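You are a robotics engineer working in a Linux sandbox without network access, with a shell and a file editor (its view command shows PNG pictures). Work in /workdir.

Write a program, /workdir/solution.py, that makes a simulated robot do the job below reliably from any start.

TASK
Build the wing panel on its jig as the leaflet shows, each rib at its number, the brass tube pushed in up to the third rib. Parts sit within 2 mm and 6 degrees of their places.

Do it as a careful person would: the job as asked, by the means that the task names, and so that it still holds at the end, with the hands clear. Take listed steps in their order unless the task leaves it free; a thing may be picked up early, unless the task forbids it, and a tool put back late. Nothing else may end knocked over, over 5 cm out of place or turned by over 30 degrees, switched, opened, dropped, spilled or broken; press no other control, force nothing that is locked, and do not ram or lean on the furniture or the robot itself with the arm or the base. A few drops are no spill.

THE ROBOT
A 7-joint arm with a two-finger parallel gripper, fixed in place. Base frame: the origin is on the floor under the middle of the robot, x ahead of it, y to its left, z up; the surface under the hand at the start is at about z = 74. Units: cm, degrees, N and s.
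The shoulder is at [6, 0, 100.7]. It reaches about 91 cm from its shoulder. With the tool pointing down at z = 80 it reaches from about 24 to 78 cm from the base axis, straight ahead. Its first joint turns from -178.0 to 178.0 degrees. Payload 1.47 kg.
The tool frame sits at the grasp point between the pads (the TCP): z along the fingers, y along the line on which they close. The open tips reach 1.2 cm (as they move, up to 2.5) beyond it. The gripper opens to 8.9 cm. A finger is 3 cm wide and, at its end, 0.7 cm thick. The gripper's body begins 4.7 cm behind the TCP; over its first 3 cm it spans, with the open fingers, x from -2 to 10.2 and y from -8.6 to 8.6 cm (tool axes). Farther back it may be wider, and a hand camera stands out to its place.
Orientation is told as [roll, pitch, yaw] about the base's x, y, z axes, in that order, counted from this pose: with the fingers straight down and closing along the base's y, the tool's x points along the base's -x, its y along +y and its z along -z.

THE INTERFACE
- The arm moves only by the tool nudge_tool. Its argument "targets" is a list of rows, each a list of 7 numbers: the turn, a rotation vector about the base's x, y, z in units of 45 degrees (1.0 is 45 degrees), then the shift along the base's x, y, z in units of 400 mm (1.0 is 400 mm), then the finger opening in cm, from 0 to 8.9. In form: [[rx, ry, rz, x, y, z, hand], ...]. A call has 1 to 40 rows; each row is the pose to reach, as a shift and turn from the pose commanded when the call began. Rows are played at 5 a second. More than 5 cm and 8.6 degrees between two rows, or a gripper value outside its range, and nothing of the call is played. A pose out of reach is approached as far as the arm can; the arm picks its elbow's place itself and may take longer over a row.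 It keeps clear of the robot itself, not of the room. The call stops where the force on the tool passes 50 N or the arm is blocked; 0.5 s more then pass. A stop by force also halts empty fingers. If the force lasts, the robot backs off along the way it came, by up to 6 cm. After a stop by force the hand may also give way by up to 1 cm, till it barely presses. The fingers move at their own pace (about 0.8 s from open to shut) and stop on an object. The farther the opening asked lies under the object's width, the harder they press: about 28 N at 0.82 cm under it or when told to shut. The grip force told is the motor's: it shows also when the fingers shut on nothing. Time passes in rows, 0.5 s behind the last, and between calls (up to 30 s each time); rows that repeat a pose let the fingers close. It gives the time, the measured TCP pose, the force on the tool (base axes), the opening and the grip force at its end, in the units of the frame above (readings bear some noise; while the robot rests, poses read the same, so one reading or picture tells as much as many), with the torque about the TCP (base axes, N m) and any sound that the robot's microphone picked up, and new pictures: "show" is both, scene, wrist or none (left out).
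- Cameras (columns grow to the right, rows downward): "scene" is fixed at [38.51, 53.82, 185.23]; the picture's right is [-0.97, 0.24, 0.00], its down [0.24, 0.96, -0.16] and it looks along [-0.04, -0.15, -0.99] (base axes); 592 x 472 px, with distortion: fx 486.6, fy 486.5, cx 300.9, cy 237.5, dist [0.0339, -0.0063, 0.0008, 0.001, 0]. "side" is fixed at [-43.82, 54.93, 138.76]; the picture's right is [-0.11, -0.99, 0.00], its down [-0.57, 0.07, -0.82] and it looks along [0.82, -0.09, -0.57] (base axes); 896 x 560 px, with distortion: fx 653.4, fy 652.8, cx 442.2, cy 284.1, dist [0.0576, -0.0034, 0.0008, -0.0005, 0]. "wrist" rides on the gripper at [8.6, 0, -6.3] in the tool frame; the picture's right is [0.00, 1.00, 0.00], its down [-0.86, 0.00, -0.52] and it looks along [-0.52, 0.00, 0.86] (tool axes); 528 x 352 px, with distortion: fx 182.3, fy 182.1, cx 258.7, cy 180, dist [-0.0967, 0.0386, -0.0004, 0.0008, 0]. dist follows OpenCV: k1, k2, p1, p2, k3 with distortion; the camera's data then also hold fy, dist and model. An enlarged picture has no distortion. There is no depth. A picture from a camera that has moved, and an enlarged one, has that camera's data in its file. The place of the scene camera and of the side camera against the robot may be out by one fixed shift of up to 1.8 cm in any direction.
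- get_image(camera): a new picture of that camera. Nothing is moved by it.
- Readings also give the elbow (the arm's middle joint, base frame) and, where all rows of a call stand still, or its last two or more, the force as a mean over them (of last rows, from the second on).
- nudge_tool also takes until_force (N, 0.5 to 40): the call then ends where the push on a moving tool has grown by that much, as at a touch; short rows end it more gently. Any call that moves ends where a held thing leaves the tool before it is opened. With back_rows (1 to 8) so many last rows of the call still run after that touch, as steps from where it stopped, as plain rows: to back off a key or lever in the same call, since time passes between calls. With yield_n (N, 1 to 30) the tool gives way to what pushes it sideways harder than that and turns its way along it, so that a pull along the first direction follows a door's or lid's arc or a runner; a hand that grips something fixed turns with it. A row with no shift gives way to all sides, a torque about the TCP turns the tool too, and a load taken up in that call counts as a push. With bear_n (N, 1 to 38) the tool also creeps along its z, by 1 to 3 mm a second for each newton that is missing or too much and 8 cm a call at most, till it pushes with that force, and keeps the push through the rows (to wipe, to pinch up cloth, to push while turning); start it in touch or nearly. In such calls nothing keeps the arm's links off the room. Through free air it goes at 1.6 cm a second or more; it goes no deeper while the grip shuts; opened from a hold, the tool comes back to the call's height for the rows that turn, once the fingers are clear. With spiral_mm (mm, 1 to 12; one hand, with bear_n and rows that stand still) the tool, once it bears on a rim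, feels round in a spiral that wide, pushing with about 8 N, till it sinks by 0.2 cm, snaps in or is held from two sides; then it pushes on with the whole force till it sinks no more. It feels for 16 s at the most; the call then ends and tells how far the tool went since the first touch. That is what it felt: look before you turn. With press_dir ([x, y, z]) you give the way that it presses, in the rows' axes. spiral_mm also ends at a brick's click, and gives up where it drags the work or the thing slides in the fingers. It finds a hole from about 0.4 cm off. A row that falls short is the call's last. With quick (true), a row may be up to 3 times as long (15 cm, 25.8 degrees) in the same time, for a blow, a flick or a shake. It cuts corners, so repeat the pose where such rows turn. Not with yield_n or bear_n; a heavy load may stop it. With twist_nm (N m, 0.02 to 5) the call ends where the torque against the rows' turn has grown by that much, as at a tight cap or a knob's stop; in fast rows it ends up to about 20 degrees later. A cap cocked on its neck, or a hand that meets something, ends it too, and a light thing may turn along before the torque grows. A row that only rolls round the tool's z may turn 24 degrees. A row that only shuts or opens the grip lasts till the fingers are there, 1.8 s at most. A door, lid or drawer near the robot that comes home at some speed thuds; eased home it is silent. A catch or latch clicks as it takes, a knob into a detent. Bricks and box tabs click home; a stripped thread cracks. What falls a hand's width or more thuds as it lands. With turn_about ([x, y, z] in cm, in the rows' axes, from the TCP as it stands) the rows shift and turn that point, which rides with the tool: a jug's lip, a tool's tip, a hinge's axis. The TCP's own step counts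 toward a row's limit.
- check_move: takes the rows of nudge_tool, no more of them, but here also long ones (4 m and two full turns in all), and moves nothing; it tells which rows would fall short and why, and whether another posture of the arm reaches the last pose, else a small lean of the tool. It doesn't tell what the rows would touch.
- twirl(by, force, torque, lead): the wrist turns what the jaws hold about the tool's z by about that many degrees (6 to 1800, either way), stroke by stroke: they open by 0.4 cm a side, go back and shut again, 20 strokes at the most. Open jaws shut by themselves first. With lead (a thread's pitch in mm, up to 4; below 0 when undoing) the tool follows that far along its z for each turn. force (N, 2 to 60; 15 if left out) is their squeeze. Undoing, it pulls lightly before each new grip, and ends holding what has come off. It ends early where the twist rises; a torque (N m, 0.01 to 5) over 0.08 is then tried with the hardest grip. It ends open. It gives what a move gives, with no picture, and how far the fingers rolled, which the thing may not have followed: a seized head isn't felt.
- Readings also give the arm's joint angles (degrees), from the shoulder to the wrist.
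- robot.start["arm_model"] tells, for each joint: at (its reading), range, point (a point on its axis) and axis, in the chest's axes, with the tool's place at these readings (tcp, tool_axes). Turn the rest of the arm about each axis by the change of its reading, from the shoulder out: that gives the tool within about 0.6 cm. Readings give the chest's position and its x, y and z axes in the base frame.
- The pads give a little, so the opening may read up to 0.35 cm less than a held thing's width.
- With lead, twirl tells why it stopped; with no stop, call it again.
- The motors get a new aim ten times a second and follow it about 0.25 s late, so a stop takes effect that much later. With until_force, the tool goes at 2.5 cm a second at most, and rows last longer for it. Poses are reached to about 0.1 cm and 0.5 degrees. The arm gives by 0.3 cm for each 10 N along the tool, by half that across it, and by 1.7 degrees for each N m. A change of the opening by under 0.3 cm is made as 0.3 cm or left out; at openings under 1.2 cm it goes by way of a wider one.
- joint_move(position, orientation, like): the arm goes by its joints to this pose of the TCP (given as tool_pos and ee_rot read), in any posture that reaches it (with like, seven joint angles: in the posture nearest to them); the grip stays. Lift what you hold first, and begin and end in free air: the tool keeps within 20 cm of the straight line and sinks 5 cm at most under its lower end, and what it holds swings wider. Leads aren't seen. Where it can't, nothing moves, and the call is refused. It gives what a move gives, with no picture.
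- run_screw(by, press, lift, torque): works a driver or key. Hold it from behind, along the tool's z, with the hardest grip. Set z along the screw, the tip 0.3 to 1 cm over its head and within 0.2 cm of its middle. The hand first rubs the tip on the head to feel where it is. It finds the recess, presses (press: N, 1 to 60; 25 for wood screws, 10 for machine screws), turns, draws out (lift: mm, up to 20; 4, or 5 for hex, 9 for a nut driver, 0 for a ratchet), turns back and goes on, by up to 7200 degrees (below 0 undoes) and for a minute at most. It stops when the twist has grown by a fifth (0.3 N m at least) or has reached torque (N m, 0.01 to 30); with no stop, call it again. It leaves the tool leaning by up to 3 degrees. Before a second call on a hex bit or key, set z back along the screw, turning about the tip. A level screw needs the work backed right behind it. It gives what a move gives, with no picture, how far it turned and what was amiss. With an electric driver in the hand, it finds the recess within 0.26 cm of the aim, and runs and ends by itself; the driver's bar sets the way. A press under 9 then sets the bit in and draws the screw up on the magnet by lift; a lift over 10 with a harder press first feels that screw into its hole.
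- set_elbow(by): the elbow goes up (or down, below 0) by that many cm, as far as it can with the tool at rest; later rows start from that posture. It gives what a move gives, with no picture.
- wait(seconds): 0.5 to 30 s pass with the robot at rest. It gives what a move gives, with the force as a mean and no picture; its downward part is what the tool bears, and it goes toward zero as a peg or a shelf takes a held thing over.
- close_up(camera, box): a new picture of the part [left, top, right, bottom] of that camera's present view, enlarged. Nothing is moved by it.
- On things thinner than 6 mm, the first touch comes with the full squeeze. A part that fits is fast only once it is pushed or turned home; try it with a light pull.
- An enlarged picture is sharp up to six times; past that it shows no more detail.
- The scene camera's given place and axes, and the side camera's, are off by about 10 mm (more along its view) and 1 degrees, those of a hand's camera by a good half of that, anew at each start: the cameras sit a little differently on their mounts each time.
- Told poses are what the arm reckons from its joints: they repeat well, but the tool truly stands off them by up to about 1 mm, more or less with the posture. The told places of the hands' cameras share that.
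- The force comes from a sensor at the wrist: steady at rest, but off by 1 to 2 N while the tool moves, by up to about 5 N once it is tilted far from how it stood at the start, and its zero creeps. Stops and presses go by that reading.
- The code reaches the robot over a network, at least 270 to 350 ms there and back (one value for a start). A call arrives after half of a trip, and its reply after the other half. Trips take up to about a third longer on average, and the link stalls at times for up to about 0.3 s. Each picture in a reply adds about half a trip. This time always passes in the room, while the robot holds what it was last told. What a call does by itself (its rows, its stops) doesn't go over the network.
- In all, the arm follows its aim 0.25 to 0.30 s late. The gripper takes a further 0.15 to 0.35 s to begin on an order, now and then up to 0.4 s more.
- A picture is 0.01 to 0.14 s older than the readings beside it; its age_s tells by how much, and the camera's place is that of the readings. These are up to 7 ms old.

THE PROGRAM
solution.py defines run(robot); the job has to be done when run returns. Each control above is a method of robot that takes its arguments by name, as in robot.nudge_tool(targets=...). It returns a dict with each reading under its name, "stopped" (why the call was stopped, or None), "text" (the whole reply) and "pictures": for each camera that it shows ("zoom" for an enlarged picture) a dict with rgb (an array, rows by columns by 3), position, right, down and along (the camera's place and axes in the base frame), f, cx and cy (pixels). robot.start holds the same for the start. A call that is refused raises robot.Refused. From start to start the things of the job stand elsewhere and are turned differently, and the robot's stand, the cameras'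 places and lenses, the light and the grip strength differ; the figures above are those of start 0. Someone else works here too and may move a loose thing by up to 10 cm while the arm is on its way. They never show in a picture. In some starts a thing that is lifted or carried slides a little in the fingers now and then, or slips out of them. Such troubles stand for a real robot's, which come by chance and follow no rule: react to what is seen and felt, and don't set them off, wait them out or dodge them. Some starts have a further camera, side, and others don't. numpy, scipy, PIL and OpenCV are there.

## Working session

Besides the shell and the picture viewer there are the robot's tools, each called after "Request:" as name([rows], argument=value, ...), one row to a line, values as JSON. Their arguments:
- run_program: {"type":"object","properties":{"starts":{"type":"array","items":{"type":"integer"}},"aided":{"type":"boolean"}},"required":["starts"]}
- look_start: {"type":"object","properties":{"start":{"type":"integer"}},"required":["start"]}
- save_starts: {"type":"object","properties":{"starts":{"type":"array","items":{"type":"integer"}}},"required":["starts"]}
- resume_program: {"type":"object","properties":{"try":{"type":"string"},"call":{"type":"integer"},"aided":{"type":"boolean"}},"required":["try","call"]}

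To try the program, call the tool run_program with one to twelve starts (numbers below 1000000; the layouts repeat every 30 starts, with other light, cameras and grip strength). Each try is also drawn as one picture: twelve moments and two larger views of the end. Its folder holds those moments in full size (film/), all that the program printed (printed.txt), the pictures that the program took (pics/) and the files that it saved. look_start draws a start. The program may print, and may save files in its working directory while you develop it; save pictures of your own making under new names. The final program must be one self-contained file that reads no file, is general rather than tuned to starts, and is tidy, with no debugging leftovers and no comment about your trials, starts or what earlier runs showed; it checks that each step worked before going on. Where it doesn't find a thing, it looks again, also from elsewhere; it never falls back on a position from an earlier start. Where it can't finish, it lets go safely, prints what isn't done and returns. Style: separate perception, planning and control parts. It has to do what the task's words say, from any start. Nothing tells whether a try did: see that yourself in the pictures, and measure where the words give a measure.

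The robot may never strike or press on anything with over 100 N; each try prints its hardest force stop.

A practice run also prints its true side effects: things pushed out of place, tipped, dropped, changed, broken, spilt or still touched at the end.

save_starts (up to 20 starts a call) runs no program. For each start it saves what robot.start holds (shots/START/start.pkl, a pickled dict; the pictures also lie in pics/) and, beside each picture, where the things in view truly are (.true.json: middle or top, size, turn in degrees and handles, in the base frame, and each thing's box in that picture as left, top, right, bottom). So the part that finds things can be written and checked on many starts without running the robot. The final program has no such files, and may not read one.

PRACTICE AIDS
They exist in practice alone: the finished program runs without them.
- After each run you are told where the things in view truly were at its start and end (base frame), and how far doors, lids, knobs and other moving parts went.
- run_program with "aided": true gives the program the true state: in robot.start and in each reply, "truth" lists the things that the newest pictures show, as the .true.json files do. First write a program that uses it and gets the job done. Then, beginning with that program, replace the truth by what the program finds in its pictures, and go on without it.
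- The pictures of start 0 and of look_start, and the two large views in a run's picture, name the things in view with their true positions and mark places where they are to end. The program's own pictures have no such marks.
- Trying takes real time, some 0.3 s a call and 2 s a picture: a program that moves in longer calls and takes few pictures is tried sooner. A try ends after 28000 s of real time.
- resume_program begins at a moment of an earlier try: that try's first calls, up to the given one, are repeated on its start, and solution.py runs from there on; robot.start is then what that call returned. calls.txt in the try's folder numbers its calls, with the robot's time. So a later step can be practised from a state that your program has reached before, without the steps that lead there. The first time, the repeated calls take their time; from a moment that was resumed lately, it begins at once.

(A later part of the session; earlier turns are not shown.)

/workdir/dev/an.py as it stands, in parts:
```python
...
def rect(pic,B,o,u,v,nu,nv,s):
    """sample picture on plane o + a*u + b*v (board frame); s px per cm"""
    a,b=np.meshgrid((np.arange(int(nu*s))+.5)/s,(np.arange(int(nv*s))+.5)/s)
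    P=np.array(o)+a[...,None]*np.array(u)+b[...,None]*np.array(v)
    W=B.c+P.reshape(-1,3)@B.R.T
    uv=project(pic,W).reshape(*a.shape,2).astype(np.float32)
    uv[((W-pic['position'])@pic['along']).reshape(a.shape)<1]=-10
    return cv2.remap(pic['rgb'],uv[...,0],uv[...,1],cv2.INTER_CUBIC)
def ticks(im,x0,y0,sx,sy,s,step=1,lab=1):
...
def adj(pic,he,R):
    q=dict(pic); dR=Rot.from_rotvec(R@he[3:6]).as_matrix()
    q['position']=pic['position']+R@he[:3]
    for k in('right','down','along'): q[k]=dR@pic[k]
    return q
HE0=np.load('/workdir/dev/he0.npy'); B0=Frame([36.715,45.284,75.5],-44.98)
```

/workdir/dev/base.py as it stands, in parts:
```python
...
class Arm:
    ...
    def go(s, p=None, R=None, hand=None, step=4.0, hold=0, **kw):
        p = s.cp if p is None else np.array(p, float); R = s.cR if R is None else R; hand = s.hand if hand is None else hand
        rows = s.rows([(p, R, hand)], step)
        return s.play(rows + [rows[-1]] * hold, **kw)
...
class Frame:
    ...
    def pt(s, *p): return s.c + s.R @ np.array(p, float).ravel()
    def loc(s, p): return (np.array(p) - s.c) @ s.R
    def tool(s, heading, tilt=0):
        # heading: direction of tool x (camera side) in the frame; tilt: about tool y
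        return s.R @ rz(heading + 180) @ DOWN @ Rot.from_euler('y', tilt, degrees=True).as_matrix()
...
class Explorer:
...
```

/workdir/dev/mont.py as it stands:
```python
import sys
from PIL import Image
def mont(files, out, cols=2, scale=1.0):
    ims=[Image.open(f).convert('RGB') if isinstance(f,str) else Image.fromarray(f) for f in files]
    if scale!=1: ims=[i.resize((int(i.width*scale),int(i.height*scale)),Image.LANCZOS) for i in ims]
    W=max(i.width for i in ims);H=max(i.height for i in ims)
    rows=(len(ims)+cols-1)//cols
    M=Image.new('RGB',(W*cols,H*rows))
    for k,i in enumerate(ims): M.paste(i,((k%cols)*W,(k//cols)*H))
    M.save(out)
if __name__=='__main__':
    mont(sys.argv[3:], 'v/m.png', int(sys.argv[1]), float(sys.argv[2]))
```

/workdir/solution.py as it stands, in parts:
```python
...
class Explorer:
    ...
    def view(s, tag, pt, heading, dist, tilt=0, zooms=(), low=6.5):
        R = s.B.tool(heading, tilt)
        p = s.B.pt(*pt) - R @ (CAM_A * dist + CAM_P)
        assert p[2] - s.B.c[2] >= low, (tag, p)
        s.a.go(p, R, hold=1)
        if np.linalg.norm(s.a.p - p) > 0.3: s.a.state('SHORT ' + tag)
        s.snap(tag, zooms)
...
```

Request:
resume_program(try="005_start0", call=66)

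```text
start 0: the program ran to its end; ended at 275 s after 90 calls; force stops 0; side effects: none; picture: runs/006_start0/film.png
truly, at the start (base frame, cm): panel rib middle [62.7, 27.8, 77.3], turned -45.0 degrees; panel rib middle [19.0, 70.9, 77.3], turned -45.0 degrees; panel rib middle [11.4, 78.0, 77.3], turned -45.0 degrees; panel rib middle [69.2, 19.6, 77.3], turned -45.0 degrees; panel rib middle [21.9, 66.4, 77.3], turned -45.0 degrees; panel rib middle [65.0, 22.8, 77.3], turned -45.0 degrees; panel rib middle [14.0, 73.3, 77.3], turned -45.0 degrees; panel rib middle [57.1, 29.6, 77.3], turned -45.0 degrees; spruce spar middle [26.0, 34.5, 77.0], turned -45.0 degrees; spruce spar middle [28.2, 36.7, 77.0], turned -45.0 degrees; carbon stringer middle [30.4, 38.9, 76.9], turned -45.0 degrees; carbon stringer middle [32.6, 41.1, 76.9], turned -45.0 degrees; servo mount middle [40.7, 24.8, 76.0], turned 153.0 degrees; aileron servo middle [69.7, 8.3, 74.6], turned -123.0 degrees; joiner tube middle [6.4, 60.1, 76.9], turned -45.0 degrees; wing board middle [36.8, 45.3, 75.5], turned -45.0 degrees
truly, at the end (base frame, cm): panel rib middle [50.8, 43.0, 80.0], turned -45.0 degrees; panel rib middle [33.6, 58.1, 79.3], turned -45.0 degrees; panel rib middle [11.4, 78.0, 77.3], turned -45.0 degrees; panel rib middle [69.2, 19.6, 77.3], turned -45.0 degrees; panel rib middle [22.0, 66.5, 77.3], turned -45.0 degrees; panel rib middle [65.1, 22.8, 77.3], turned -45.0 degrees; panel rib middle [14.0, 73.3, 77.3], turned -45.0 degrees; panel rib middle [57.1, 29.6, 77.3], turned -45.0 degrees; spruce spar middle [26.0, 34.5, 77.0], turned -45.0 degrees; spruce spar middle [39.0, 47.7, 78.4], turned -45.0 degrees; carbon stringer middle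 [30.4, 38.9, 76.9], turned -45.0 degrees; carbon stringer middle [32.6, 41.1, 76.9], turned -45.0 degrees; servo mount middle [40.7, 24.8, 76.0], turned 153.0 degrees; aileron servo middle [69.7, 8.3, 74.6], turned -123.0 degrees; joiner tube middle [6.4, 60.1, 76.9], turned -45.0 degrees; wing jig middle [41.3, 49.9, 77.1], turned -45.0 degrees
grip [-30.69   4.34   3.62] rot [-0.2 -0.1 -0. ] f [0.9 0.7 0.1] tq [-0.06 -0.03 -0.04] w 0.29
W2 [-11.24   5.71   5.6 ] rot [-0.2 -0.1 -0. ] f [ 2.4 -1.9  6.9] tq [-0.21 -0.04 -0.05] w 0.29
hard [-11.23   5.77   5.51] rot [ 0.1 -0.  -0. ] f [  5.8 -11.6  23.9] tq [-0.33 -0.11 -0.02] w 0.29
pull [-11.25   5.62   5.86] rot [-0.1 -0.2 -0. ] f [ 2.   1.6 -0.5] tq [-0.06 -0.06 -0.06] w 0.32
again [-11.26   5.69   5.52] rot [ 0.1 -0.1 -0. ] f [ 3.4 -0.8  4.6] tq [-0.03 -0.07 -0.04] w 0.32
grip [-31.76   4.69   3.93] rot [ 0.1 -0.2 -0. ] f [0.1 0.6 0.2] tq [-0.1  -0.03 -0.01] w 0.0
W3 [2.55 6.04 5.53] rot [ 0.1 -0.2 -0. ] f [0.1 0.7 0.2] tq [-0.1   0.01  0.  ] w 0.0
grip [50.41  4.69  3.93] rot [-0.1 -0.2 -0. ] f [0.2 0.7 0.2] tq [-0.08  0.04 -0.01] w 0.0
W4 [7.03 6.   5.53] rot [-0.  -0.1 -0. ] f [0.  0.7 0.3] tq [-0.08 -0.02  0.  ] w 0.0
grip [-15.77   5.21   5.69] rot [ 0.1 -0.  -0.1] f [ 6.1 -4.9 23.8] tq [-0.52 -0.16 -0.02] w 0.29
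W5 [11.56  6.18  6.33] rot [ 0.5 -0.3  0.2] f [ 0.4 -3.4 11.3] tq [-0.04  0.02  0.01] w 0.29
grip [45.24  4.7   3.89] rot [-0.2 -0.2  0.2] f [0.3 0.6 0.1] tq [-0.11  0.03  0.  ] w 0.0
W6 [16.04  6.03  5.49] rot [-0.2 -0.1  0.2] f [0.  0.8 0.2] tq [-0.12  0.01  0.  ] w 0.0
grip [-26.48   4.97   4.97] rot [ 0.4 -0.4 -0.2] f [ 5.  -3.3 13.4] tq [-0.11 -0.11 -0.04] w 0.0
W7 [20.61  6.    5.52] rot [-0.2 -0.3  0.1] f [0.1 0.6 0.1] tq [-0.07  0.    0.  ] w 0.0
grip [35.19  4.96  5.32] rot [ 0. -0.  0.] f [ 2.  -0.1 13.5] tq [-0.12 -0.05  0.01] w 0.0 stopped in row 3: the held thing left the tool; the commanded pose is 
W8 [15.62  5.68  5.08] rot [0.1 0.2 0. ] f [0.1 0.6 0.1] tq [-0.06 -0.02  0.  ] w 0.0
```

```bash
cd /workdir
python3 - <<'E'
import sys; sys.path.insert(0,'dev')
from an import *
L=pickle.load(open('runs/006_start0/log.pkl','rb'))
print([(i,l[0]) for i,l in enumerate(L)])
ims=[]
def R(i,h,nu,nv,s,top):
    T=B0.R.T@L[i][2];p=B0.loc(L[i][1]); u=T[:,1] if h=='y' else T[:,0]; n=T[:,0] if h=='y' else T[:,1]
    off=1.5 if h=='y' else .7
    if n@(B0.loc(L[i][3]['position'])-p)<0: n=-n
    ims.append(ticks(rect(L[i][3],B0,p+n*off-u*nu/2-T[:,2]*top,u,T[:,2],nu,nv,s),-nu/2,-top,1,1,s,.5,1))
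for i in (1,4,7,10): R(i,'y',14,12,36,7)
R(13,'x',14,12,36,7);R(14,'x',28,24,18,19)
mont(ims,'v/m.png',3)
E
cat > dev/e1.py <<'E'
def run(robot):
    B = Frame([36.715, 45.284, 75.5], -44.98); e = Explorer(robot, B); a = e.a
    a.go(B.pt(-25, 4, 14), B.tool(90))
    d = (B.pt(-41.1, 4.3, 9) - a.cp) / 40
    r = robot.check_move(targets=[[0, 0, 0] + list(d * k) + [2] for k in (.3, 1)]); print(r)
    r = robot.check_move(targets=[[0, 0, 0] + list(d * k) + [2] for k in (.3,)]); print(r)
    r = a.go(B.pt(-41.1, 4.3, 9)); print(B.loc(a.p), r['stopped'], '|', r['text'])
    a.cp = a.p.copy(); r = a.go(a.p + [0, 0, 1]); print(B.loc(a.p))
E
cat dev/base.py dev/e1.py > solution.py
```

```text
[(0, 'g0'), (1, 'g0_z'), (2, 'w0'), (3, 'g2'), (4, 'g2_z'), (5, 'w2'), (6, 'g5'), (7, 'g5_z'), (8, 'w5'), (9, 'g8.9'), (10, 'g8.9_z'), (11, 'w8.9'), (12, 'gs'), (13, 'gs_z'), (14, 'gs_z'), (15, 'ribs'), (16, 'ribs_z')]
```

Request:
resume_program(try="005_start0", call=66)

```text
start 0: the program ran to its end; ended at 105 s after 5 calls; force stops 0; side effects: none; picture: runs/007_start0/film.png
truly, at the start (base frame, cm): panel rib middle [62.7, 27.8, 77.3], turned -45.0 degrees; panel rib middle [19.0, 70.9, 77.3], turned -45.0 degrees; panel rib middle [11.4, 78.0, 77.3], turned -45.0 degrees; panel rib middle [69.2, 19.6, 77.3], turned -45.0 degrees; panel rib middle [21.9, 66.4, 77.3], turned -45.0 degrees; panel rib middle [65.0, 22.8, 77.3], turned -45.0 degrees; panel rib middle [14.0, 73.3, 77.3], turned -45.0 degrees; panel rib middle [57.1, 29.6, 77.3], turned -45.0 degrees; spruce spar middle [26.0, 34.5, 77.0], turned -45.0 degrees; spruce spar middle [28.2, 36.7, 77.0], turned -45.0 degrees; carbon stringer middle [30.4, 38.9, 76.9], turned -45.0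 degrees; carbon stringer middle [32.6, 41.1, 76.9], turned -45.0 degrees; servo mount middle [40.7, 24.8, 76.0], turned 153.0 degrees; aileron servo middle [69.7, 8.3, 74.6], turned -123.0 degrees; joiner tube middle [6.4, 60.1, 76.9], turned -45.0 degrees; wing board middle [36.8, 45.3, 75.5], turned -45.0 degrees
truly, at the end (base frame, cm): panel rib middle [30.8, 61.6, 79.3], turned -45.0 degrees; panel rib middle [19.0, 70.9, 77.3], turned -45.0 degrees; panel rib middle [11.4, 78.0, 77.3], turned -45.0 degrees; panel rib middle [69.2, 19.6, 77.3], turned -45.0 degrees; panel rib middle [21.9, 66.4, 77.3], turned -45.0 degrees; panel rib middle [65.0, 22.8, 77.3], turned -45.0 degrees; panel rib middle [14.0, 73.3, 77.3], turned -45.0 degrees; panel rib middle [57.1, 29.6, 77.3], turned -45.0 degrees; spruce spar middle [26.0, 34.5, 77.0], turned -45.0 degrees; spruce spar middle [39.1, 47.6, 78.4], turned -45.0 degrees; carbon stringer middle [30.4, 38.9, 76.9], turned -45.0 degrees; carbon stringer middle [32.6, 41.1, 76.9], turned -45.0 degrees; servo mount middle [40.7, 24.8, 76.0], turned 153.0 degrees; aileron servo middle [69.7, 8.3, 74.6], turned -123.0 degrees; joiner tube middle [6.4, 60.1, 76.9], turned -45.0 degrees; wing jig middle [41.4, 49.9, 77.1], turned -45.0 degrees
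{'stopped': None, 'text': 'would fall short: row 2 (row 2: the arm is stretched; short by 9.9 cm and 0.0 degrees; no clear posture reaches the last pose from here; it does with the tool turned by [30.0, 0.0, 0.0] degrees about the base axes)', 'would fall short': 'row 2 (row 2: the arm is stretched; short by 9.9 cm and 0.0 degrees; no clear posture reaches the last pose from here; it does with the tool turned by [30.0, 0.0, 0.0] degrees about the base axes)', 'pictures': {}}
{'stopped': None, 'text': 'every row is in reach', 'every row is in reach': '', 'pictures': {}}
[-31.57162074   4.02809444  11.87      ] None | clock: 103.6
tool_pos: [17.23, 70.45, 87.37]
ee_rot: [0.3, -0.1, -135.1]
wrist_force: [0.5, 0.2, -0.1]
ft_torque: [-0.04, 0.07, 0.01]
grip_width: 1.98
finger_force: 0.0
joint angles: [82.8, 68.1, -7.6, 26.0, 6.9, 86.2, 34.6]
elbow: [10.41, 28.78, 106.78]
out of reach, approached as far as the arm can: row 3 (row 3: the arm is stretched; short by 3.3 cm and 0.0 degrees)
joints allow a turn about the tool's z of: [140.0, -210.0]
chest position: [0.01, 0.01, 100.7]
chest axes: [[1.0, 0.0001, 0.0], [-0.0001, 1.0, 0.0], [0.0, 0.0, 1.0]]
[-31.50094956   3.91493268  12.89      ]
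```

View /workdir/v/m.png

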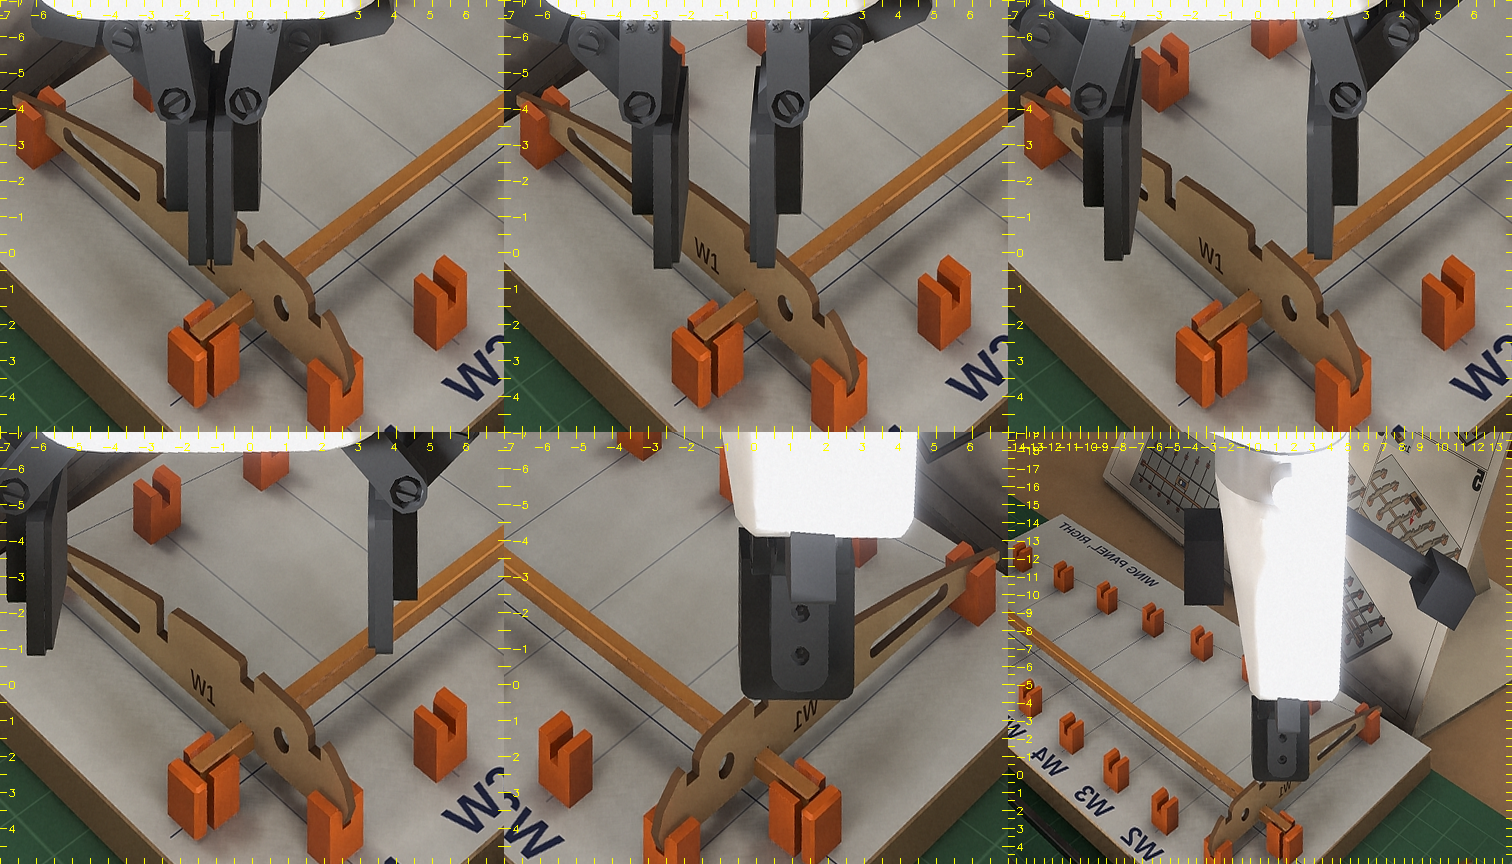

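```bash
cd /workdir
mkdir -p src; cat > src/00_head.py <<'E'
"""Builds the wing panel on its jig.

The order is the leaflet's: lower spar, ribs W1 to W8, servo mount, servo, stringers and
upper spar, joiner tube. Every part is found in the hand camera's pictures by fitting its
outline, is measured again in the fingers together with the jig, is set down by feel and is
checked where it sits.

Lengths are in cm and angles in degrees. Poses are 4 x 4 matrices, in the board's frame
unless named otherwise: x along the span from W1 to W8, y from the ribs' noses to their
tails, z up from the green mat.
"""
import itertools
from dataclasses import dataclass

import cv2
import numpy as np
from scipy import ndimage
from scipy.optimize import least_squares
from scipy.spatial.transform import Rotation


class Trouble(Exception):
    """A step did not work out."""


E
cat > src/10_geometry.py <<'E'
# ======================================================================================
# Geometry
# ======================================================================================

def pose(place=(0, 0, 0), axes=np.eye(3)):
    result = np.eye(4)
    result[:3, :3], result[:3, 3] = axes, place
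    return result


def shift(x=0.0, y=0.0, z=0.0):
    return pose((x, y, z))


def turn(axis, angle):
    return pose(axes=Rotation.from_euler(axis, angle, degrees=True).as_matrix())


def motion(step):
    """The pose for three shifts and a rotation vector."""
    return pose(step[:3], Rotation.from_rotvec(step[3:], degrees=True).as_matrix())


def step_of(change):
    return np.r_[change[:3, 3], Rotation.from_matrix(change[:3, :3]).as_rotvec(degrees=True)]


def inverse(frame):
    return pose(-frame[:3, 3] @ frame[:3, :3], frame[:3, :3].T)


def carry(frame, points):
    return np.asarray(points, float) @ frame[:3, :3].T + frame[:3, 3]


def gap(first, second):
    """Distance and angle between two poses."""
    step = step_of(inverse(first) @ second)
    return np.linalg.norm(step[:3]), np.linalg.norm(step[3:])


def blend(first, second, share):
    return first @ motion(share * step_of(inverse(first) @ second))


def unit(vectors):
    vectors = np.asarray(vectors, float)
    return vectors / (np.linalg.norm(vectors, axis=-1, keepdims=True) + 1e-12)


def wrap(angle):
    return (angle + 180.0) % 360.0 - 180.0


def bearing(vector):
    return np.degrees(np.arctan2(vector[1], vector[0]))


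def circle(u, v, radius, corners=16):
    angles = (np.arange(corners) + 0.5) * 2 * np.pi / corners
    return np.c_[u + radius * np.cos(angles), v + radius * np.sin(angles)]


def oblong(u0, u1, v0, v1, bevel=0.0):
    if not bevel:
        return [(u0, v0), (u1, v0), (u1, v1), (u0, v1)]
    return [(u0 + bevel, v0), (u1 - bevel, v0), (u1, v0 + bevel), (u1, v1 - bevel),
            (u1 - bevel, v1), (u0 + bevel, v1), (u0, v1 - bevel), (u0, v0 + bevel)]


class Prism:
    """An outline with holes, drawn out along one axis. `order` names the outline's two
    axes and then that one."""

    def __init__(self, order, outline, low, high, holes=()):
        self.order = ["xyz".index(name) for name in order]
        self.low, self.high = min(low, high), max(low, high)
        self.rings = [self._wound(outline, 1)] + [self._wound(hole, -1) for hole in holes]
        self.starts = np.vstack(self.rings)
        self.sides = np.vstack([np.roll(ring, -1, axis=0) - ring for ring in self.rings])
        self.least = self._lift(self.starts.min(axis=0), self.low)
        self.most = self._lift(self.starts.max(axis=0), self.high)

    @staticmethod
    def _wound(ring, sense):
        ring = np.array(ring, float)
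        area = cv2.contourArea(ring.astype(np.float32), oriented=True)
        return ring if area * sense > 0 else ring[::-1]

    def _lift(self, flat, height):
        point = np.zeros(3)
        point[self.order] = flat[0], flat[1], height
        return point

    def _holds(self, flat):
        offset = flat[:, None] - self.starts
        spans = (offset[..., 1] < 0) != (offset[..., 1] < self.sides[:, 1])
        side = offset[..., 0] * self.sides[:, 1] - offset[..., 1] * self.sides[:, 0]
        return (spans & ((side < 0) == (self.sides[:, 1] > 0))).sum(axis=1) % 2 == 1

    def edges(self):
        """Yields each edge's two ends and the normals of the two faces that meet in it."""
        for ring in self.rings:
            sides = unit(np.roll(ring, -1, axis=0) - ring)
            normals = [self._lift((side[1], -side[0]), 0) for side in sides]
            for k, corner in enumerate(ring):
                for height, sign in ((self.low, -1), (self.high, 1)):
                    yield (self._lift(corner, height), self._lift(ring[(k + 1) % len(ring)], height),
                           normals[k], self._lift((0, 0), sign))
                yield self._lift(corner, self.low), self._lift(corner, self.high), normals[k - 1], normals[k]

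    def hides(self, points, eye):
        """Which of the points this prism hides from the eye."""
        rays = eye - points
        rays[np.abs(rays) < 1e-9] = 1e-9
        bounds = np.stack([(self.least - points) / rays, (self.most - points) / rays])
        enter = np.maximum(bounds.min(axis=0).max(axis=1), 0)
        leave = np.minimum(bounds.max(axis=0).min(axis=1), 1)
        hidden = enter < leave
        if hidden.any():
            first = (points + enter[:, None] * rays)[hidden][:, self.order[:2]]
            path = ((leave - enter)[:, None] * rays)[hidden][:, None, self.order[:2]]
            offset = self.starts - first[:, None]
            cross = path[..., 0] * self.sides[:, 1] - path[..., 1] * self.sides[:, 0] + 1e-12
            on_path = (offset[..., 0] * self.sides[:, 1] - offset[..., 1] * self.sides[:, 0]) / cross
            on_side = (offset[..., 0] * path[..., 1] - offset[..., 1] * path[..., 0]) / cross
            cuts = (np.abs(on_path - 0.5) < 0.5) & (np.abs(on_side - 0.5) < 0.5)
            hidden[hidden] = cuts.any(axis=1) | self._holds(first + path[:, 0] / 2)
        return hidden

    def distance(self, points, limit):
        """The least distance of the points, below zero if one lies inside; at most `limit`."""
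        points = points[((points > self.least - limit) & (points < self.most + limit)).all(axis=1)]
        if not len(points):
            return limit
        flat, height = points[:, self.order[:2]], points[:, self.order[2]]
        offset = flat[:, None] - self.starts
        along = np.clip((offset * self.sides).sum(axis=2) / (self.sides ** 2).sum(axis=1), 0, 1)
        across = np.linalg.norm(offset - along[..., None] * self.sides, axis=2).min(axis=1)
        across[self._holds(flat)] *= -1
        beyond = np.maximum(self.low - height, height - self.high)
        outside = np.hypot(np.maximum(across, 0), np.maximum(beyond, 0))
        return min(limit, (outside + np.minimum(np.maximum(across, beyond), 0)).min())


def block(x0, x1, y0, y1, z0, z1):
    return Prism("xyz", oblong(x0, x1, y0, y1), z0, z1)


class Shape:
    """A body made of prisms, with points strewn along its edges."""

    def __init__(self, prisms, spacing=0.2):
        self.prisms = list(prisms)
        rows = []
        for prism in self.prisms:
            for start, end, left, right in prism.edges():
                length = np.linalg.norm(end - start)
                count = max(1, round(length / spacing))
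                places = start + np.outer((np.arange(count) + 0.5) / count, end - start)
                rest = np.r_[(end - start) / count, left, right]
                rows.append(np.c_[places, np.tile(rest, (count, 1))])
        self.points, self.strides, self.left, self.right = np.split(np.vstack(rows), 4, axis=1)
        self.least = np.min([prism.least for prism in self.prisms], axis=0)
        self.most = np.max([prism.most for prism in self.prisms], axis=0)
        self.corners = np.array(list(itertools.product(*zip(self.least, self.most))))

    def outline(self, eye):
        """Which edge points lie on a contour or on a sharp crease that faces the eye."""
        rays = eye - self.points
        left, right = (rays * self.left).sum(axis=1) > 0, (rays * self.right).sum(axis=1) > 0
        sharp = (self.left * self.right).sum(axis=1) < 0.8
        return (left != right) | (left & sharp)

    def hides(self, points, eye):
        hidden = np.zeros(len(points), bool)
        for prism in self.prisms:
            hidden |= prism.hides(points, eye)
        return hidden

    def distance(self, points, limit):
        points = points[((points > self.least - limit) & (points < self.most + limit)).all(axis=1)]
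        return min(prism.distance(points, limit) for prism in self.prisms) if len(points) else limit


def clearance(bodies, others, limit=1.0):
    """The least gap between two lists of (shape, pose); at most `limit`."""
    for (shape, frame), (other, other_frame) in itertools.product(bodies, others):
        relative = inverse(other_frame) @ frame
        corners = carry(relative, shape.corners)
        reach = max(limit, 0.01)
        if (corners.min(axis=0) < other.most + reach).all() and (corners.max(axis=0) > other.least - reach).all():
            limit = min(limit, other.distance(carry(relative, shape.points), reach),
                        shape.distance(carry(inverse(relative), other.points), reach))
    return limit


E
cat > src/20_kit.py <<'E'
# ======================================================================================
# The kit and the gripper
# ======================================================================================

MAT_HEIGHT = 75.5        # the mat over the floor, as a first guess
TABLE_Z = -1.5
JIG_TOP = 1.6
SLOT_FLOOR = 2.6         # the ribs and the lower spar rest at this height
SPAR_LINE = 3.3
RIB_PITCH = 4.5
RIB_THICKNESS = 0.3
STAND_FLOOR = 0.6
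STAND_LINE = 2.0         # where the ribs' spar notches lie in their stands
STANDS = [side * (25.5 + 5.2 * k) for side in (-1, 1) for k in range(4)]
RACK_TOP = 1.2
TUBE_HOLE = (-1.6, 1.15)
FRONT_NOTCH, MAIN_NOTCH, REAR_NOTCH, MOUNT_NOTCH = (-3.1, 1.55), (0.0, 1.85), (4.2, 1.1), (2.1, 1.3)


def station(index):
    return (index - 3.5) * RIB_PITCH


def rib_tail(index):
    return 12.5 - 0.75 * index


def fork(middle, slot, width, foot, floor, top, flare=0.15):
    """The outline of a block with a flared slot."""
    half = [(slot / 2, floor), (slot / 2, top - 0.25), (slot / 2 + flare, top), (width / 2, top), (width / 2, foot)]
    return [(middle + u, v) for u, v in half] + [(middle - u, v) for u, v in reversed(half)]


def rib_shape(index):
    """A rib; its origin is the middle of the lower spar notch's mouth."""
    tail = rib_tail(index)
    crest = np.array([(-3.9, 1.72), (-2.3, 2.28), (-0.4, 2.43), (0.5, 2.43), (0.27 * tail, 2.25),
                      (0.55 * tail, 1.82), (tail, 0.4)])

    def top(y):
        return np.interp(y, *crest.T)

    notches = [(*FRONT_NOTCH, 0.54), (*MAIN_NOTCH, 0.64), (*REAR_NOTCH, 0.54)]
    if index in (3, 4):
        notches.append((*MOUNT_NOTCH, 2.04))
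    back = [[tuple(corner)] for corner in crest if all(abs(corner[0] - y) > width / 2 + 0.11 for y, _, width in notches)]
    for y, floor, width in notches:
        walls = []
        for side in (-1, 1):
            wall, lip = y + side * width / 2, y + side * (width / 2 + 0.1)
            flared = side * y <= 0
            rim = [(lip, top(lip)), (wall, top(lip) - 0.17)] if flared else [(wall, top(wall))]
            walls += (rim + [(wall, floor)])[::-side]
        back.append(walls)
    belly = [(tail, 0), (0.42, 0), (0.32, 0.15), (0.32, 0.6), (-0.32, 0.6), (-0.32, 0.15), (-0.42, 0),
             (-3.9, 0), (-4.4, 0.25), (-4.6, 0.75), (-4.35, 1.35)]
    holes = [circle(*TUBE_HOLE, 0.33, 12)] if index < 2 else []
    outline = belly + [corner for piece in sorted(back) for corner in piece]
    return Shape([Prism("yzx", outline, -RIB_THICKNESS / 2, RIB_THICKNESS / 2, holes)], 0.15)


def rod_shape(side):
    return Shape([Prism("yzx", oblong(-side / 2, side / 2, -side / 2, side / 2), -18, 18)], 0.15)


def mount_shape():
    """The mount; its origin is the middle of its bounding box, like the servo's."""
    side = [(-2.6, 0.55), (-2.6, 0.25), (-2.05, 0.25), (-2.05, -0.55), (2.05, -0.55), (2.05, 0.25),
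            (2.6, 0.25), (2.6, 0.55)]
    plate = Prism("xyz", oblong(-2.6, 2.6, -1, 1), 0.25, 0.55, [oblong(-1.18, 1.18, -0.63, 0.63)])
    return Shape([plate] + [Prism("xzy", side, sign * 0.63, sign * 0.999) for sign in (-1, 1)], 0.1)


def servo_shape():
    """The servo, with its hub toward +x."""
    return Shape([Prism("xzy", oblong(-1.15, 1.15, -1.4, 0.9, 0.08), -0.6, 0.6),
                  Prism("xzy", oblong(-0.92, 0.92, -1.25, -0.23), -0.605, 0.605),
                  block(-1.6, 1.6, -0.58, 0.58, -0.03, 0.15),
                  Prism("xyz", circle(0.5, 0, 0.53), 0.9, 1.25),
                  Prism("xyz", circle(0.5, 0, 0.6), 1.25, 1.4)], 0.08)


def jig_shape():
    prisms = [block(-19.5, 19.5, -3.5, 16.5, 0, JIG_TOP)]
    for index in range(8):
        clip = fork(station(index), 0.34, 1.34, JIG_TOP, SLOT_FLOOR, 3.3)
        for y in (SPAR_LINE - 3.9, SPAR_LINE + rib_tail(index) - 1.0):
            prisms.append(Prism("xzy", clip, y - 0.5, y + 0.5))
    for side in (-1, 1):
        prisms.append(Prism("yzx", fork(SPAR_LINE, 0.64, 1.44, JIG_TOP, SLOT_FLOOR, 3.3), side * 16.9, side * 17.9))
        prisms.append(Prism("xyz", oblong(side * 18.3 - 0.25, side * 18.3 + 0.25, 2.58, 4.02), JIG_TOP, 3.27))
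    return Shape(prisms, 0.25)


def stands_shape():
    """The ribs' stands, the rods' rack and the tube's cradle."""
    prisms = [Prism("xzy", fork(x, 0.36, 1.3, 0, STAND_FLOOR, 1.45), y - 0.6, y + 0.6)
              for x in STANDS for y in (-1.2, 7.6)]
    prisms += [block(x - 0.6, x + 0.6, -16.8, -4.4, 0, RACK_TOP) for x in (-12.5, 12.5)]
    prisms += [Prism("yzx", fork(-11, 0.66, 1.44, 0, 1.1, 1.7), x - 0.4, x + 0.4) for x in (-36, -28)]
    return Shape(prisms, 0.3)


JIG = jig_shape()
STAND_SET = stands_shape()
BOARD = Shape([block(-45, 45, -17, 17, TABLE_Z, 0)], 0.5)
TABLE = Shape([block(-80, 80, -18.5, 50, TABLE_Z - 3, TABLE_Z)], 5.0)
LEAFLET = Shape([Prism("yzx", [(18.5, TABLE_Z), (30, 30), (45, 30), (45, TABLE_Z)], -24, 26)], 1.0)
FURNITURE = [(shape, np.eye(4)) for shape in (JIG, STAND_SET, BOARD, TABLE, LEAFLET)]


def finger_reach(opening):
    """How far the finger tips reach beyond the grasp point."""
    return float(np.interp(opening, (0, 1, 2, 3.5, 5, 7, 8.9), (2.5, 2.55, 2.57, 2.52, 2.35, 1.92, 1.2)))


def finger_shape():
    """One finger; its origin is the middle of the pad's front edge, and y points outward."""
    knuckle = [(0.35, -3.9), (1.65, -3.9), (1.9, -4.7), (4.6, -5.8), (4.6, -7.4), (0.35, -7.4)]
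    return Shape([block(-1.55, 1.55, 0, 0.7, -5.3, 0), block(-1.15, 1.15, 0.7, 1.35, -4.2, -1.45),
                  Prism("yzx", knuckle, -1.7, 1.7)], 0.3)


FINGER = finger_shape()
PALM = Shape([block(-2, 2.6, -5, 5, -11, -4.7), block(-5, 5, -5, 5, -22, -9), block(2.6, 10.2, -2, 2, -12, -7.5)], 1.0)
CAMERA_BODY = Shape([block(7, 10.2, -2.2, 2.2, -9, -4.7)], 1.0)


def finger_bodies(tool, opening):
    return [(FINGER, tool @ turn("z", angle) @ shift(0, opening / 2, finger_reach(opening))) for angle in (0, 180)]


def gripper_bodies(tool, opening):
    return finger_bodies(tool, opening) + [(PALM, tool), (CAMERA_BODY, tool)]


@dataclass(eq=False)
class Part:
    name: str
    kind: str
    shape: Shape
    seat: np.ndarray            # where it is to end
    pose: np.ndarray = None     # where it was last seen, if it isn't in the fingers
    index: int = 0


def make_parts():
    """The parts in the leaflet's order."""
    def on_ribs(x, spot, lift):
        return shift(x, SPAR_LINE + spot[0], SLOT_FLOOR + spot[1] + lift)

    spar, stringer = rod_shape(0.6), rod_shape(0.5)
    tube = Shape([Prism("yzx", circle(0, 0, 0.3, 24), -6, 6)], 0.15)
    ribs = [Part(f"rib W{k + 1}", "rib", rib_shape(k), on_ribs(station(k), (0, 0), 0), index=k) for k in range(8)]
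    return [Part("lower spar", "spar", spar, on_ribs(0, (0, 0), 0.3)), *ribs,
            Part("servo mount", "mount", mount_shape(), on_ribs(0, MOUNT_NOTCH, -0.25)),
            Part("servo", "servo", servo_shape(), on_ribs(0, MOUNT_NOTCH, 0.33)),
            Part("rear stringer", "stringer", stringer, on_ribs(0, REAR_NOTCH, 0.25)),
            Part("front stringer", "stringer", stringer, on_ribs(0, FRONT_NOTCH, 0.25)),
            Part("upper spar", "spar", spar, on_ribs(0, MAIN_NOTCH, 0.3)),
            Part("joiner tube", "tube", tube, on_ribs(station(2) - RIB_THICKNESS / 2 - 6, TUBE_HOLE, 0))]


E
cat > src/30_track.py <<'E'
# ======================================================================================
# Perception: pictures and outline fitting
# ======================================================================================

class View:
    """A picture, its lens, and its camera's pose in some frame."""

    def __init__(self, picture, frame=np.eye(4)):
        self.image = np.asarray(picture["rgb"], np.float32)
        self.focal = np.array([picture["f"], picture.get("fy", picture["f"])])
        self.centre = np.array([picture["cx"], picture["cy"]])
        self.distortion = picture.get("dist")
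        self.size = np.array(self.image.shape[1::-1])
        axes = Rotation.from_matrix(np.c_[picture["right"], picture["down"], picture["along"]]).as_matrix()
        self.told = pose(picture["position"], axes)     # in the base frame, as the robot tells it
        self.camera = frame @ self.told
        self.screens = []                               # the gripper's bodies, seen from the camera

    def pixels(self, local):
        """Pixels of points given in the camera's frame."""
        flat = local[..., :2] / np.maximum(local[..., 2:], 0.1)
        if self.distortion is not None:
            k1, k2, p1, p2, k3 = self.distortion
            x, y = np.moveaxis(np.clip(flat, -4, 4), -1, 0)
            r2 = x * x + y * y
            gain = 1 + r2 * (k1 + r2 * (k2 + r2 * k3))
            flat = np.stack([x * gain + 2 * p1 * x * y + p2 * (r2 + 2 * x * x),
                             y * gain + p1 * (r2 + 2 * y * y) + 2 * p2 * x * y], axis=-1)
        return flat * self.focal + self.centre

    def project(self, points):
        return self.pixels(carry(inverse(self.camera), points))

    def within(self, points, border=3):
        local = carry(inverse(self.camera), points)
        pixels = self.pixels(local)
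        return (local[..., 2] > 1) & ((pixels > border) & (pixels < self.size - 1 - border)).all(axis=-1)

    def sees(self, points, bodies=()):
        """Which points are in the picture and hidden neither by the gripper nor by the bodies."""
        seen = self.within(points)
        eye = self.camera[:3, 3]
        lifted = points + 0.03 * unit(eye - points)
        for shape, frame in [*bodies, *((shape, self.camera @ frame) for shape, frame in self.screens)]:
            back = inverse(frame)
            seen[seen] = ~shape.hides(carry(back, lifted[seen]), carry(back, eye))
        return seen

    def colours(self, pixels):
        grid = np.asarray(pixels, np.float32)
        return cv2.remap(self.image, grid[..., 0], grid[..., 1], cv2.INTER_LINEAR, borderMode=cv2.BORDER_REPLICATE)


class EdgeScan:
    """Colour steps found across a shape's visible edges in one view."""
    STEP = 0.5          # pixels between samples
    FAINT = 2.5         # colour change per pixel that counts as half an edge

    def __init__(self, view, shape, frame, bodies, spread):
        chosen = np.flatnonzero(shape.outline(carry(inverse(frame), view.camera[:3, 3])))
        chosen = chosen[view.within(carry(frame, shape.points[chosen]))]
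        points, strides = shape.points[chosen], shape.strides[chosen]
        along = view.project(carry(frame, points + strides / 2)) - view.project(carry(frame, points - strides / 2))
        lengths = np.linalg.norm(along, axis=1)
        keep = np.diff(np.floor(np.cumsum(np.minimum(lengths / 3, 1))), prepend=0) > 0
        keep[keep] = view.sees(carry(frame, points[keep]), [*bodies, (shape, frame)])
        self.view, self.points, self.count = view, points[keep], keep.sum()
        along = unit(along[keep])
        self.normals = along[:, ::-1] * (1, -1)
        self.pixels = view.project(carry(frame, self.points))
        self.slopes = np.stack([self.offsets(frame @ motion(step)) * 100 for step in np.eye(6) / 100], axis=1)
        if self.count:
            wanted = 2.5 * np.percentile(np.linalg.norm(self.slopes * spread, axis=1), 90) + 4
            self._scan(along, int(min(wanted, 70) / self.STEP))

    def _scan(self, along, half):
        self.half = half
        across = np.arange(-half, half + 1) * self.STEP
        line = self.pixels[:, None] + across[:, None] * self.normals[:, None]
        colours = np.mean([self.view.colours(line + k * along[:, None]) for k in (-2, -1, 0, 1, 2)], axis=0)
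        change = ndimage.gaussian_filter1d(colours, 0.8 / self.STEP, axis=1, order=1, mode="nearest") / self.STEP
        self.contrast = np.sqrt((change ** 2).mean(axis=2))
        around = ndimage.maximum_filter1d(self.contrast, 7, axis=1)
        self.peaks = (self.contrast / (around + 1e-6)) ** 4 * around ** 2 / (around ** 2 + self.FAINT ** 2)

    def offsets(self, frame, marks=None):
        """How far the edge points at that pose lie from the marks, across the edges."""
        moved = self.view.project(carry(frame, self.points)) - self.pixels
        return (moved * self.normals).sum(axis=1) - (0 if marks is None else marks)

    def scorer(self, blur):
        """A function that rates small motions by how many edge points they lay on colour steps."""
        peaks = ndimage.gaussian_filter1d(self.peaks, blur / self.STEP, axis=1, mode="constant") * max(1, blur) ** 0.5
        peaks[:, [0, -1]] = 0
        rows = np.arange(self.count)

        def score(steps):
            columns = np.rint(steps @ self.slopes.T / self.STEP).astype(int) + self.half
            return peaks[rows, np.clip(columns, 0, 2 * self.half)].sum(axis=1)
        return score

    def marks(self, expected, width):
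        """The colour step next to each expected offset, and a weight for it."""
        across = np.arange(-self.half, self.half + 1) * self.STEP
        crest = self.contrast == ndimage.maximum_filter1d(self.contrast, 3, axis=1)
        rating = crest * self.peaks * np.exp(-0.5 * ((across - expected[:, None]) / width) ** 2)
        rows, best = np.arange(self.count), 1 + rating[:, 1:-1].argmax(axis=1)
        before, at, after = (self.contrast[rows, best + k] for k in (-1, 0, 1))
        fine = np.clip((after - before) / (2 * (2 * at - before - after) + 1e-6), -0.5, 0.5)
        return across[best] + fine * self.STEP, self.peaks[rows, best] * (rating[rows, best] > 0.02)


@dataclass
class Fit:
    pose: np.ndarray
    match: float = 0.0          # the share of the visible edges that the pictures bear out
    count: int = 0              # the number of visible edge points
    doubt: np.ndarray = None    # the spread that is left, in the shape's own axes


def search_motion(scans, spread):
    """The motion, of about the given spread, that best lays the edges on colour steps."""
    dice = np.random.default_rng(0)
    total = sum(scan.count for scan in scans)
    sweep = np.median(np.concatenate([np.linalg.norm(scan.slopes * spread, axis=1) for scan in scans]))
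    best = np.zeros((1, 6))
    for scale in (1.0, 0.45, 0.2, 0.1, 0.05):
        scorers = [scan.scorer(max(0.5, 0.25 * sweep * scale)) for scan in scans]
        trials = np.vstack([best, best[dice.integers(len(best), size=700)] + scale * dice.normal(size=(700, 6))])
        trials *= spread > 0
        scores = sum(score(trials * spread) for score in scorers) / total - 0.003 * (trials ** 2).sum(axis=1)
        best = trials[np.argsort(-scores)[:max(1, round(25 * scale))]]
    return best[0] * spread


def fit_shape(views, shape, guess, spread, bodies=(), search=True):
    """Fits a shape's edges to the views. `spread` is how far off the guess may be: three
    shifts and three turns in the shape's own axes, zero for what is known."""
    spread = np.array(spread, float)
    fit = Fit(guess, doubt=spread)
    for share in (1.0, 0.2, 0.0) if search else (0.2, 0.0):
        scans = [scan for view in views if (scan := EdgeScan(view, shape, fit.pose, bodies, share * spread)).count]
        if not scans:
            return Fit(guess, doubt=spread)
        step = search_motion(scans, share * spread) if share else np.zeros(6)
        before = np.divide(step_of(inverse(guess) @ fit.pose), spread, out=np.zeros(6), where=spread > 0)
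        slopes = np.vstack([scan.slopes for scan in scans])
        for width in (1.2, 0.9, 0.7, 0.7):
            marks, weights = np.hstack([scan.marks(scan.slopes @ step, width) for scan in scans])
            trust = weights / (1 + ((slopes @ step - marks) / (0.7 * width)) ** 2) ** 2
            rows = slopes * spread
            normal = (rows.T * trust) @ rows + np.eye(6)
            step = spread * np.linalg.solve(normal, (rows.T * trust) @ marks - before)
        match = np.mean(weights * np.exp(-0.5 * ((slopes @ step - marks) / 0.9) ** 2))
        fit = Fit(fit.pose @ motion(step), match, len(marks), spread * np.sqrt(np.diag(np.linalg.inv(normal))))
    return fit


E
cat > build.sh <<'E'
#!/bin/bash
cd /workdir; cat src/*.py > dev/lib.py; cat dev/lib.py "$@" > solution.py
E
chmod +x build.sh; ./build.sh
cat > dev/viz.py <<'E'
import sys,pickle,time; sys.path.insert(0,'/workdir/dev')
from lib import *
from mont import mont
np.set_printoptions(suppress=True,linewidth=200,precision=3)
def overlay(view,items,bodies=(),k=2,crop=None):
    im=cv2.resize(view.image.astype(np.uint8),None,fx=k,fy=k,interpolation=cv2.INTER_CUBIC);allp=[]
    for n,(shape,frame) in enumerate(items):
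        s=EdgeScan(view,shape,frame,[b for b in bodies if b[0] is not shape],np.zeros(6))
        if not s.count: continue
        m,w=s.marks(np.zeros(s.count),.7);good=w*np.exp(-.5*(m/.9)**2)>.4
        for p,g in zip(s.pixels,good): cv2.circle(im,tuple(np.rint(((p+.5)*k-.5)*16).astype(int)),10,(0,255,0) if g else (255,0,255),-1,cv2.LINE_AA,4)
        allp.append(s.pixels)
    if crop and allp:
        c=((np.vstack(allp).min(0)+np.vstack(allp).max(0))/2*k).astype(int);w,h=crop
        x=int(np.clip(c[0]-w//2,0,max(0,im.shape[1]-w)));y=int(np.clip(c[1]-h//2,0,max(0,im.shape[0]-h)));im=im[y:y+h,x:x+w]
    return im
E
cat > dev/t1.py <<'E'
from viz import *
from an import adj,HE0,B0
TB=pose(B0.c,B0.R)
def V(l):
    v=View(adj(l[3],HE0,l[2]),inverse(TB)); tool=inverse(TB)@pose(l[1],l[2])
    v.screens=[(s,inverse(v.camera)@f) for s,f in finger_bodies(tool,l[4])+[(PALM,tool)]]; v.tool=tool
    return v
L=pickle.load(open('runs/004_start0/log.pkl','rb'));M=pickle.load(open('runs/005_start0/log.pkl','rb'))
P={p.name:p for p in make_parts()}
if __name__=='__main__':
    ims=[]
    def go(vs,shape,g,sp,bodies=FURNITURE):
        t=time.time();f=fit_shape(vs,shape,g,sp,[b for b in bodies if b[0] is not shape]);print(step_of(f.pose),round(f.match,2),f.count,f.doubt,round(time.time()-t,2));return f
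    v=V(M[0]);f=go([v],JIG,np.eye(4),[.3]*3+[1]*3);sc=v.screens;im=overlay(v,[(JIG,f.pose)]);v.screens=[]
    for s,fr in sc:
        for p in v.pixels(carry(fr,s.points)): cv2.circle(im,tuple(np.rint(p*2).astype(int)),1,(0,200,255),-1)
    ims.append(im[:520])
    for i,n,X in((11,'rib W8',25.5),(13,'rib W1',30.7),(17,'rib W4',41.1)):
        v=V(L[i]);f=go([v],P[n].shape,shift(X,2,.6),[.1,.5,.05,.3,.3,.3]);ims.append(overlay(v,[(P[n].shape,f.pose),(STAND_SET,np.eye(4))],FURNITURE)[140:520])
    mont(ims,'v/m.png',2,.9)
E
cd /workdir; PYTHONPATH=dev python3 dev/t1.py
```

```text
Traceback (most recent call last):
  File "/workdir/dev/t1.py", line 1, in <module>
    from viz import *
  File "/workdir/dev/viz.py", line 2, in <module>
    from lib import *
  File "/workdir/dev/lib.py", line 15, in <module>
    import cv2
ModuleNotFoundError: No module named 'cv2'
```

View /workdir/v/m.png

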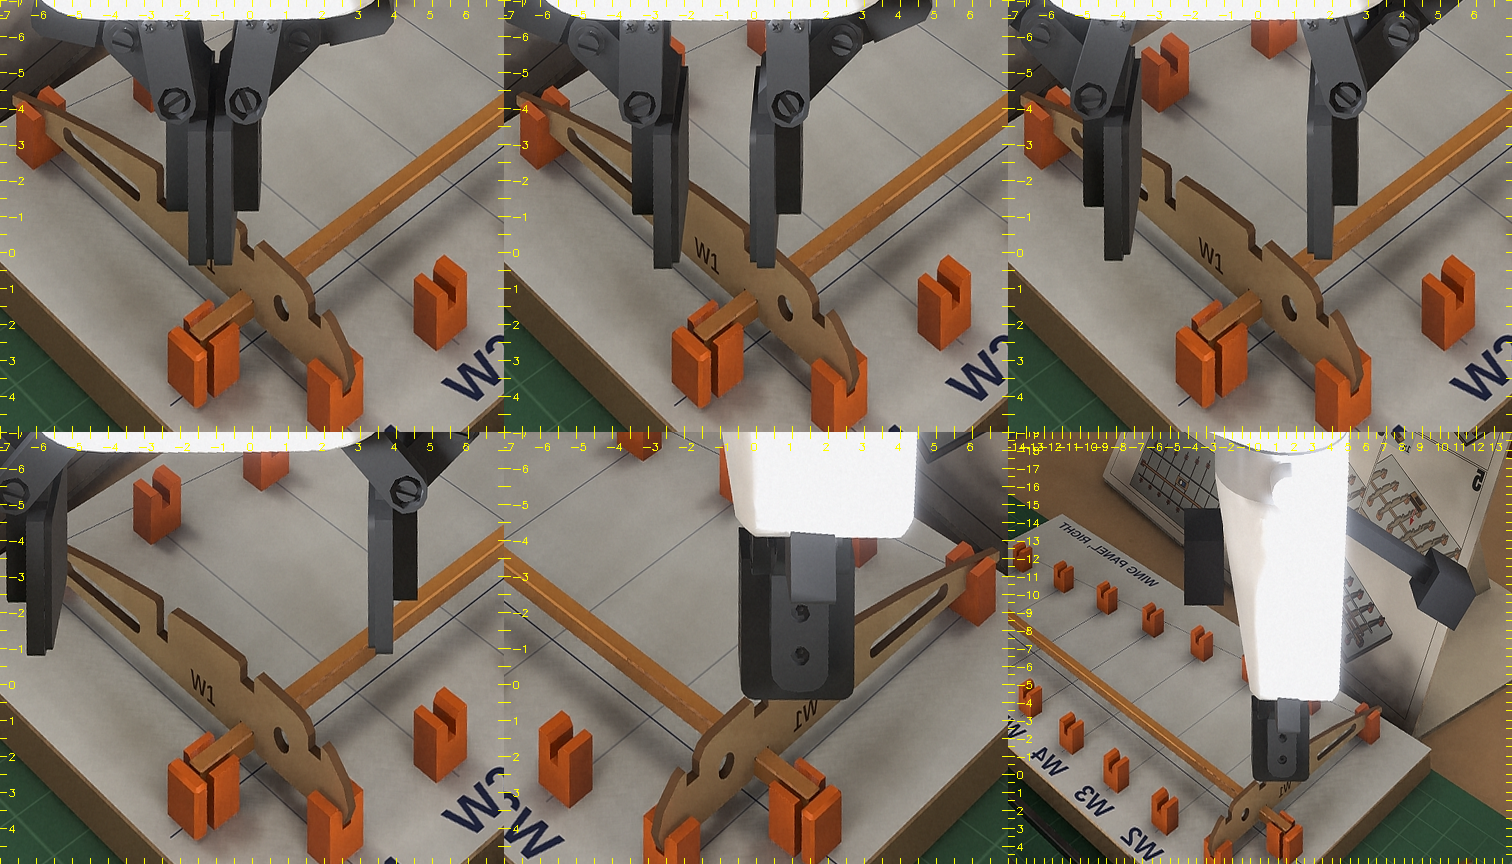

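```bash
cd /workdir; python3 dev/t1.py
```

```text
[ 0.021  0.002  0.027 -0.138 -0.035 -0.021] 0.57 887 [0.007 0.004 0.007 0.056 0.024 0.024] 0.17
[25.558  2.014  0.591 -0.171 -0.143  0.07 ] 0.73 291 [0.024 0.009 0.024 0.188 0.242 0.195] 0.13
[30.768  2.012  0.563 -0.25  -0.2   -0.171] 0.74 420 [0.02  0.007 0.021 0.143 0.222 0.148] 0.1
[41.15   2.02   0.613 -0.179 -0.142 -0.016] 0.71 389 [0.02  0.007 0.021 0.16  0.243 0.17 ] 0.06
```

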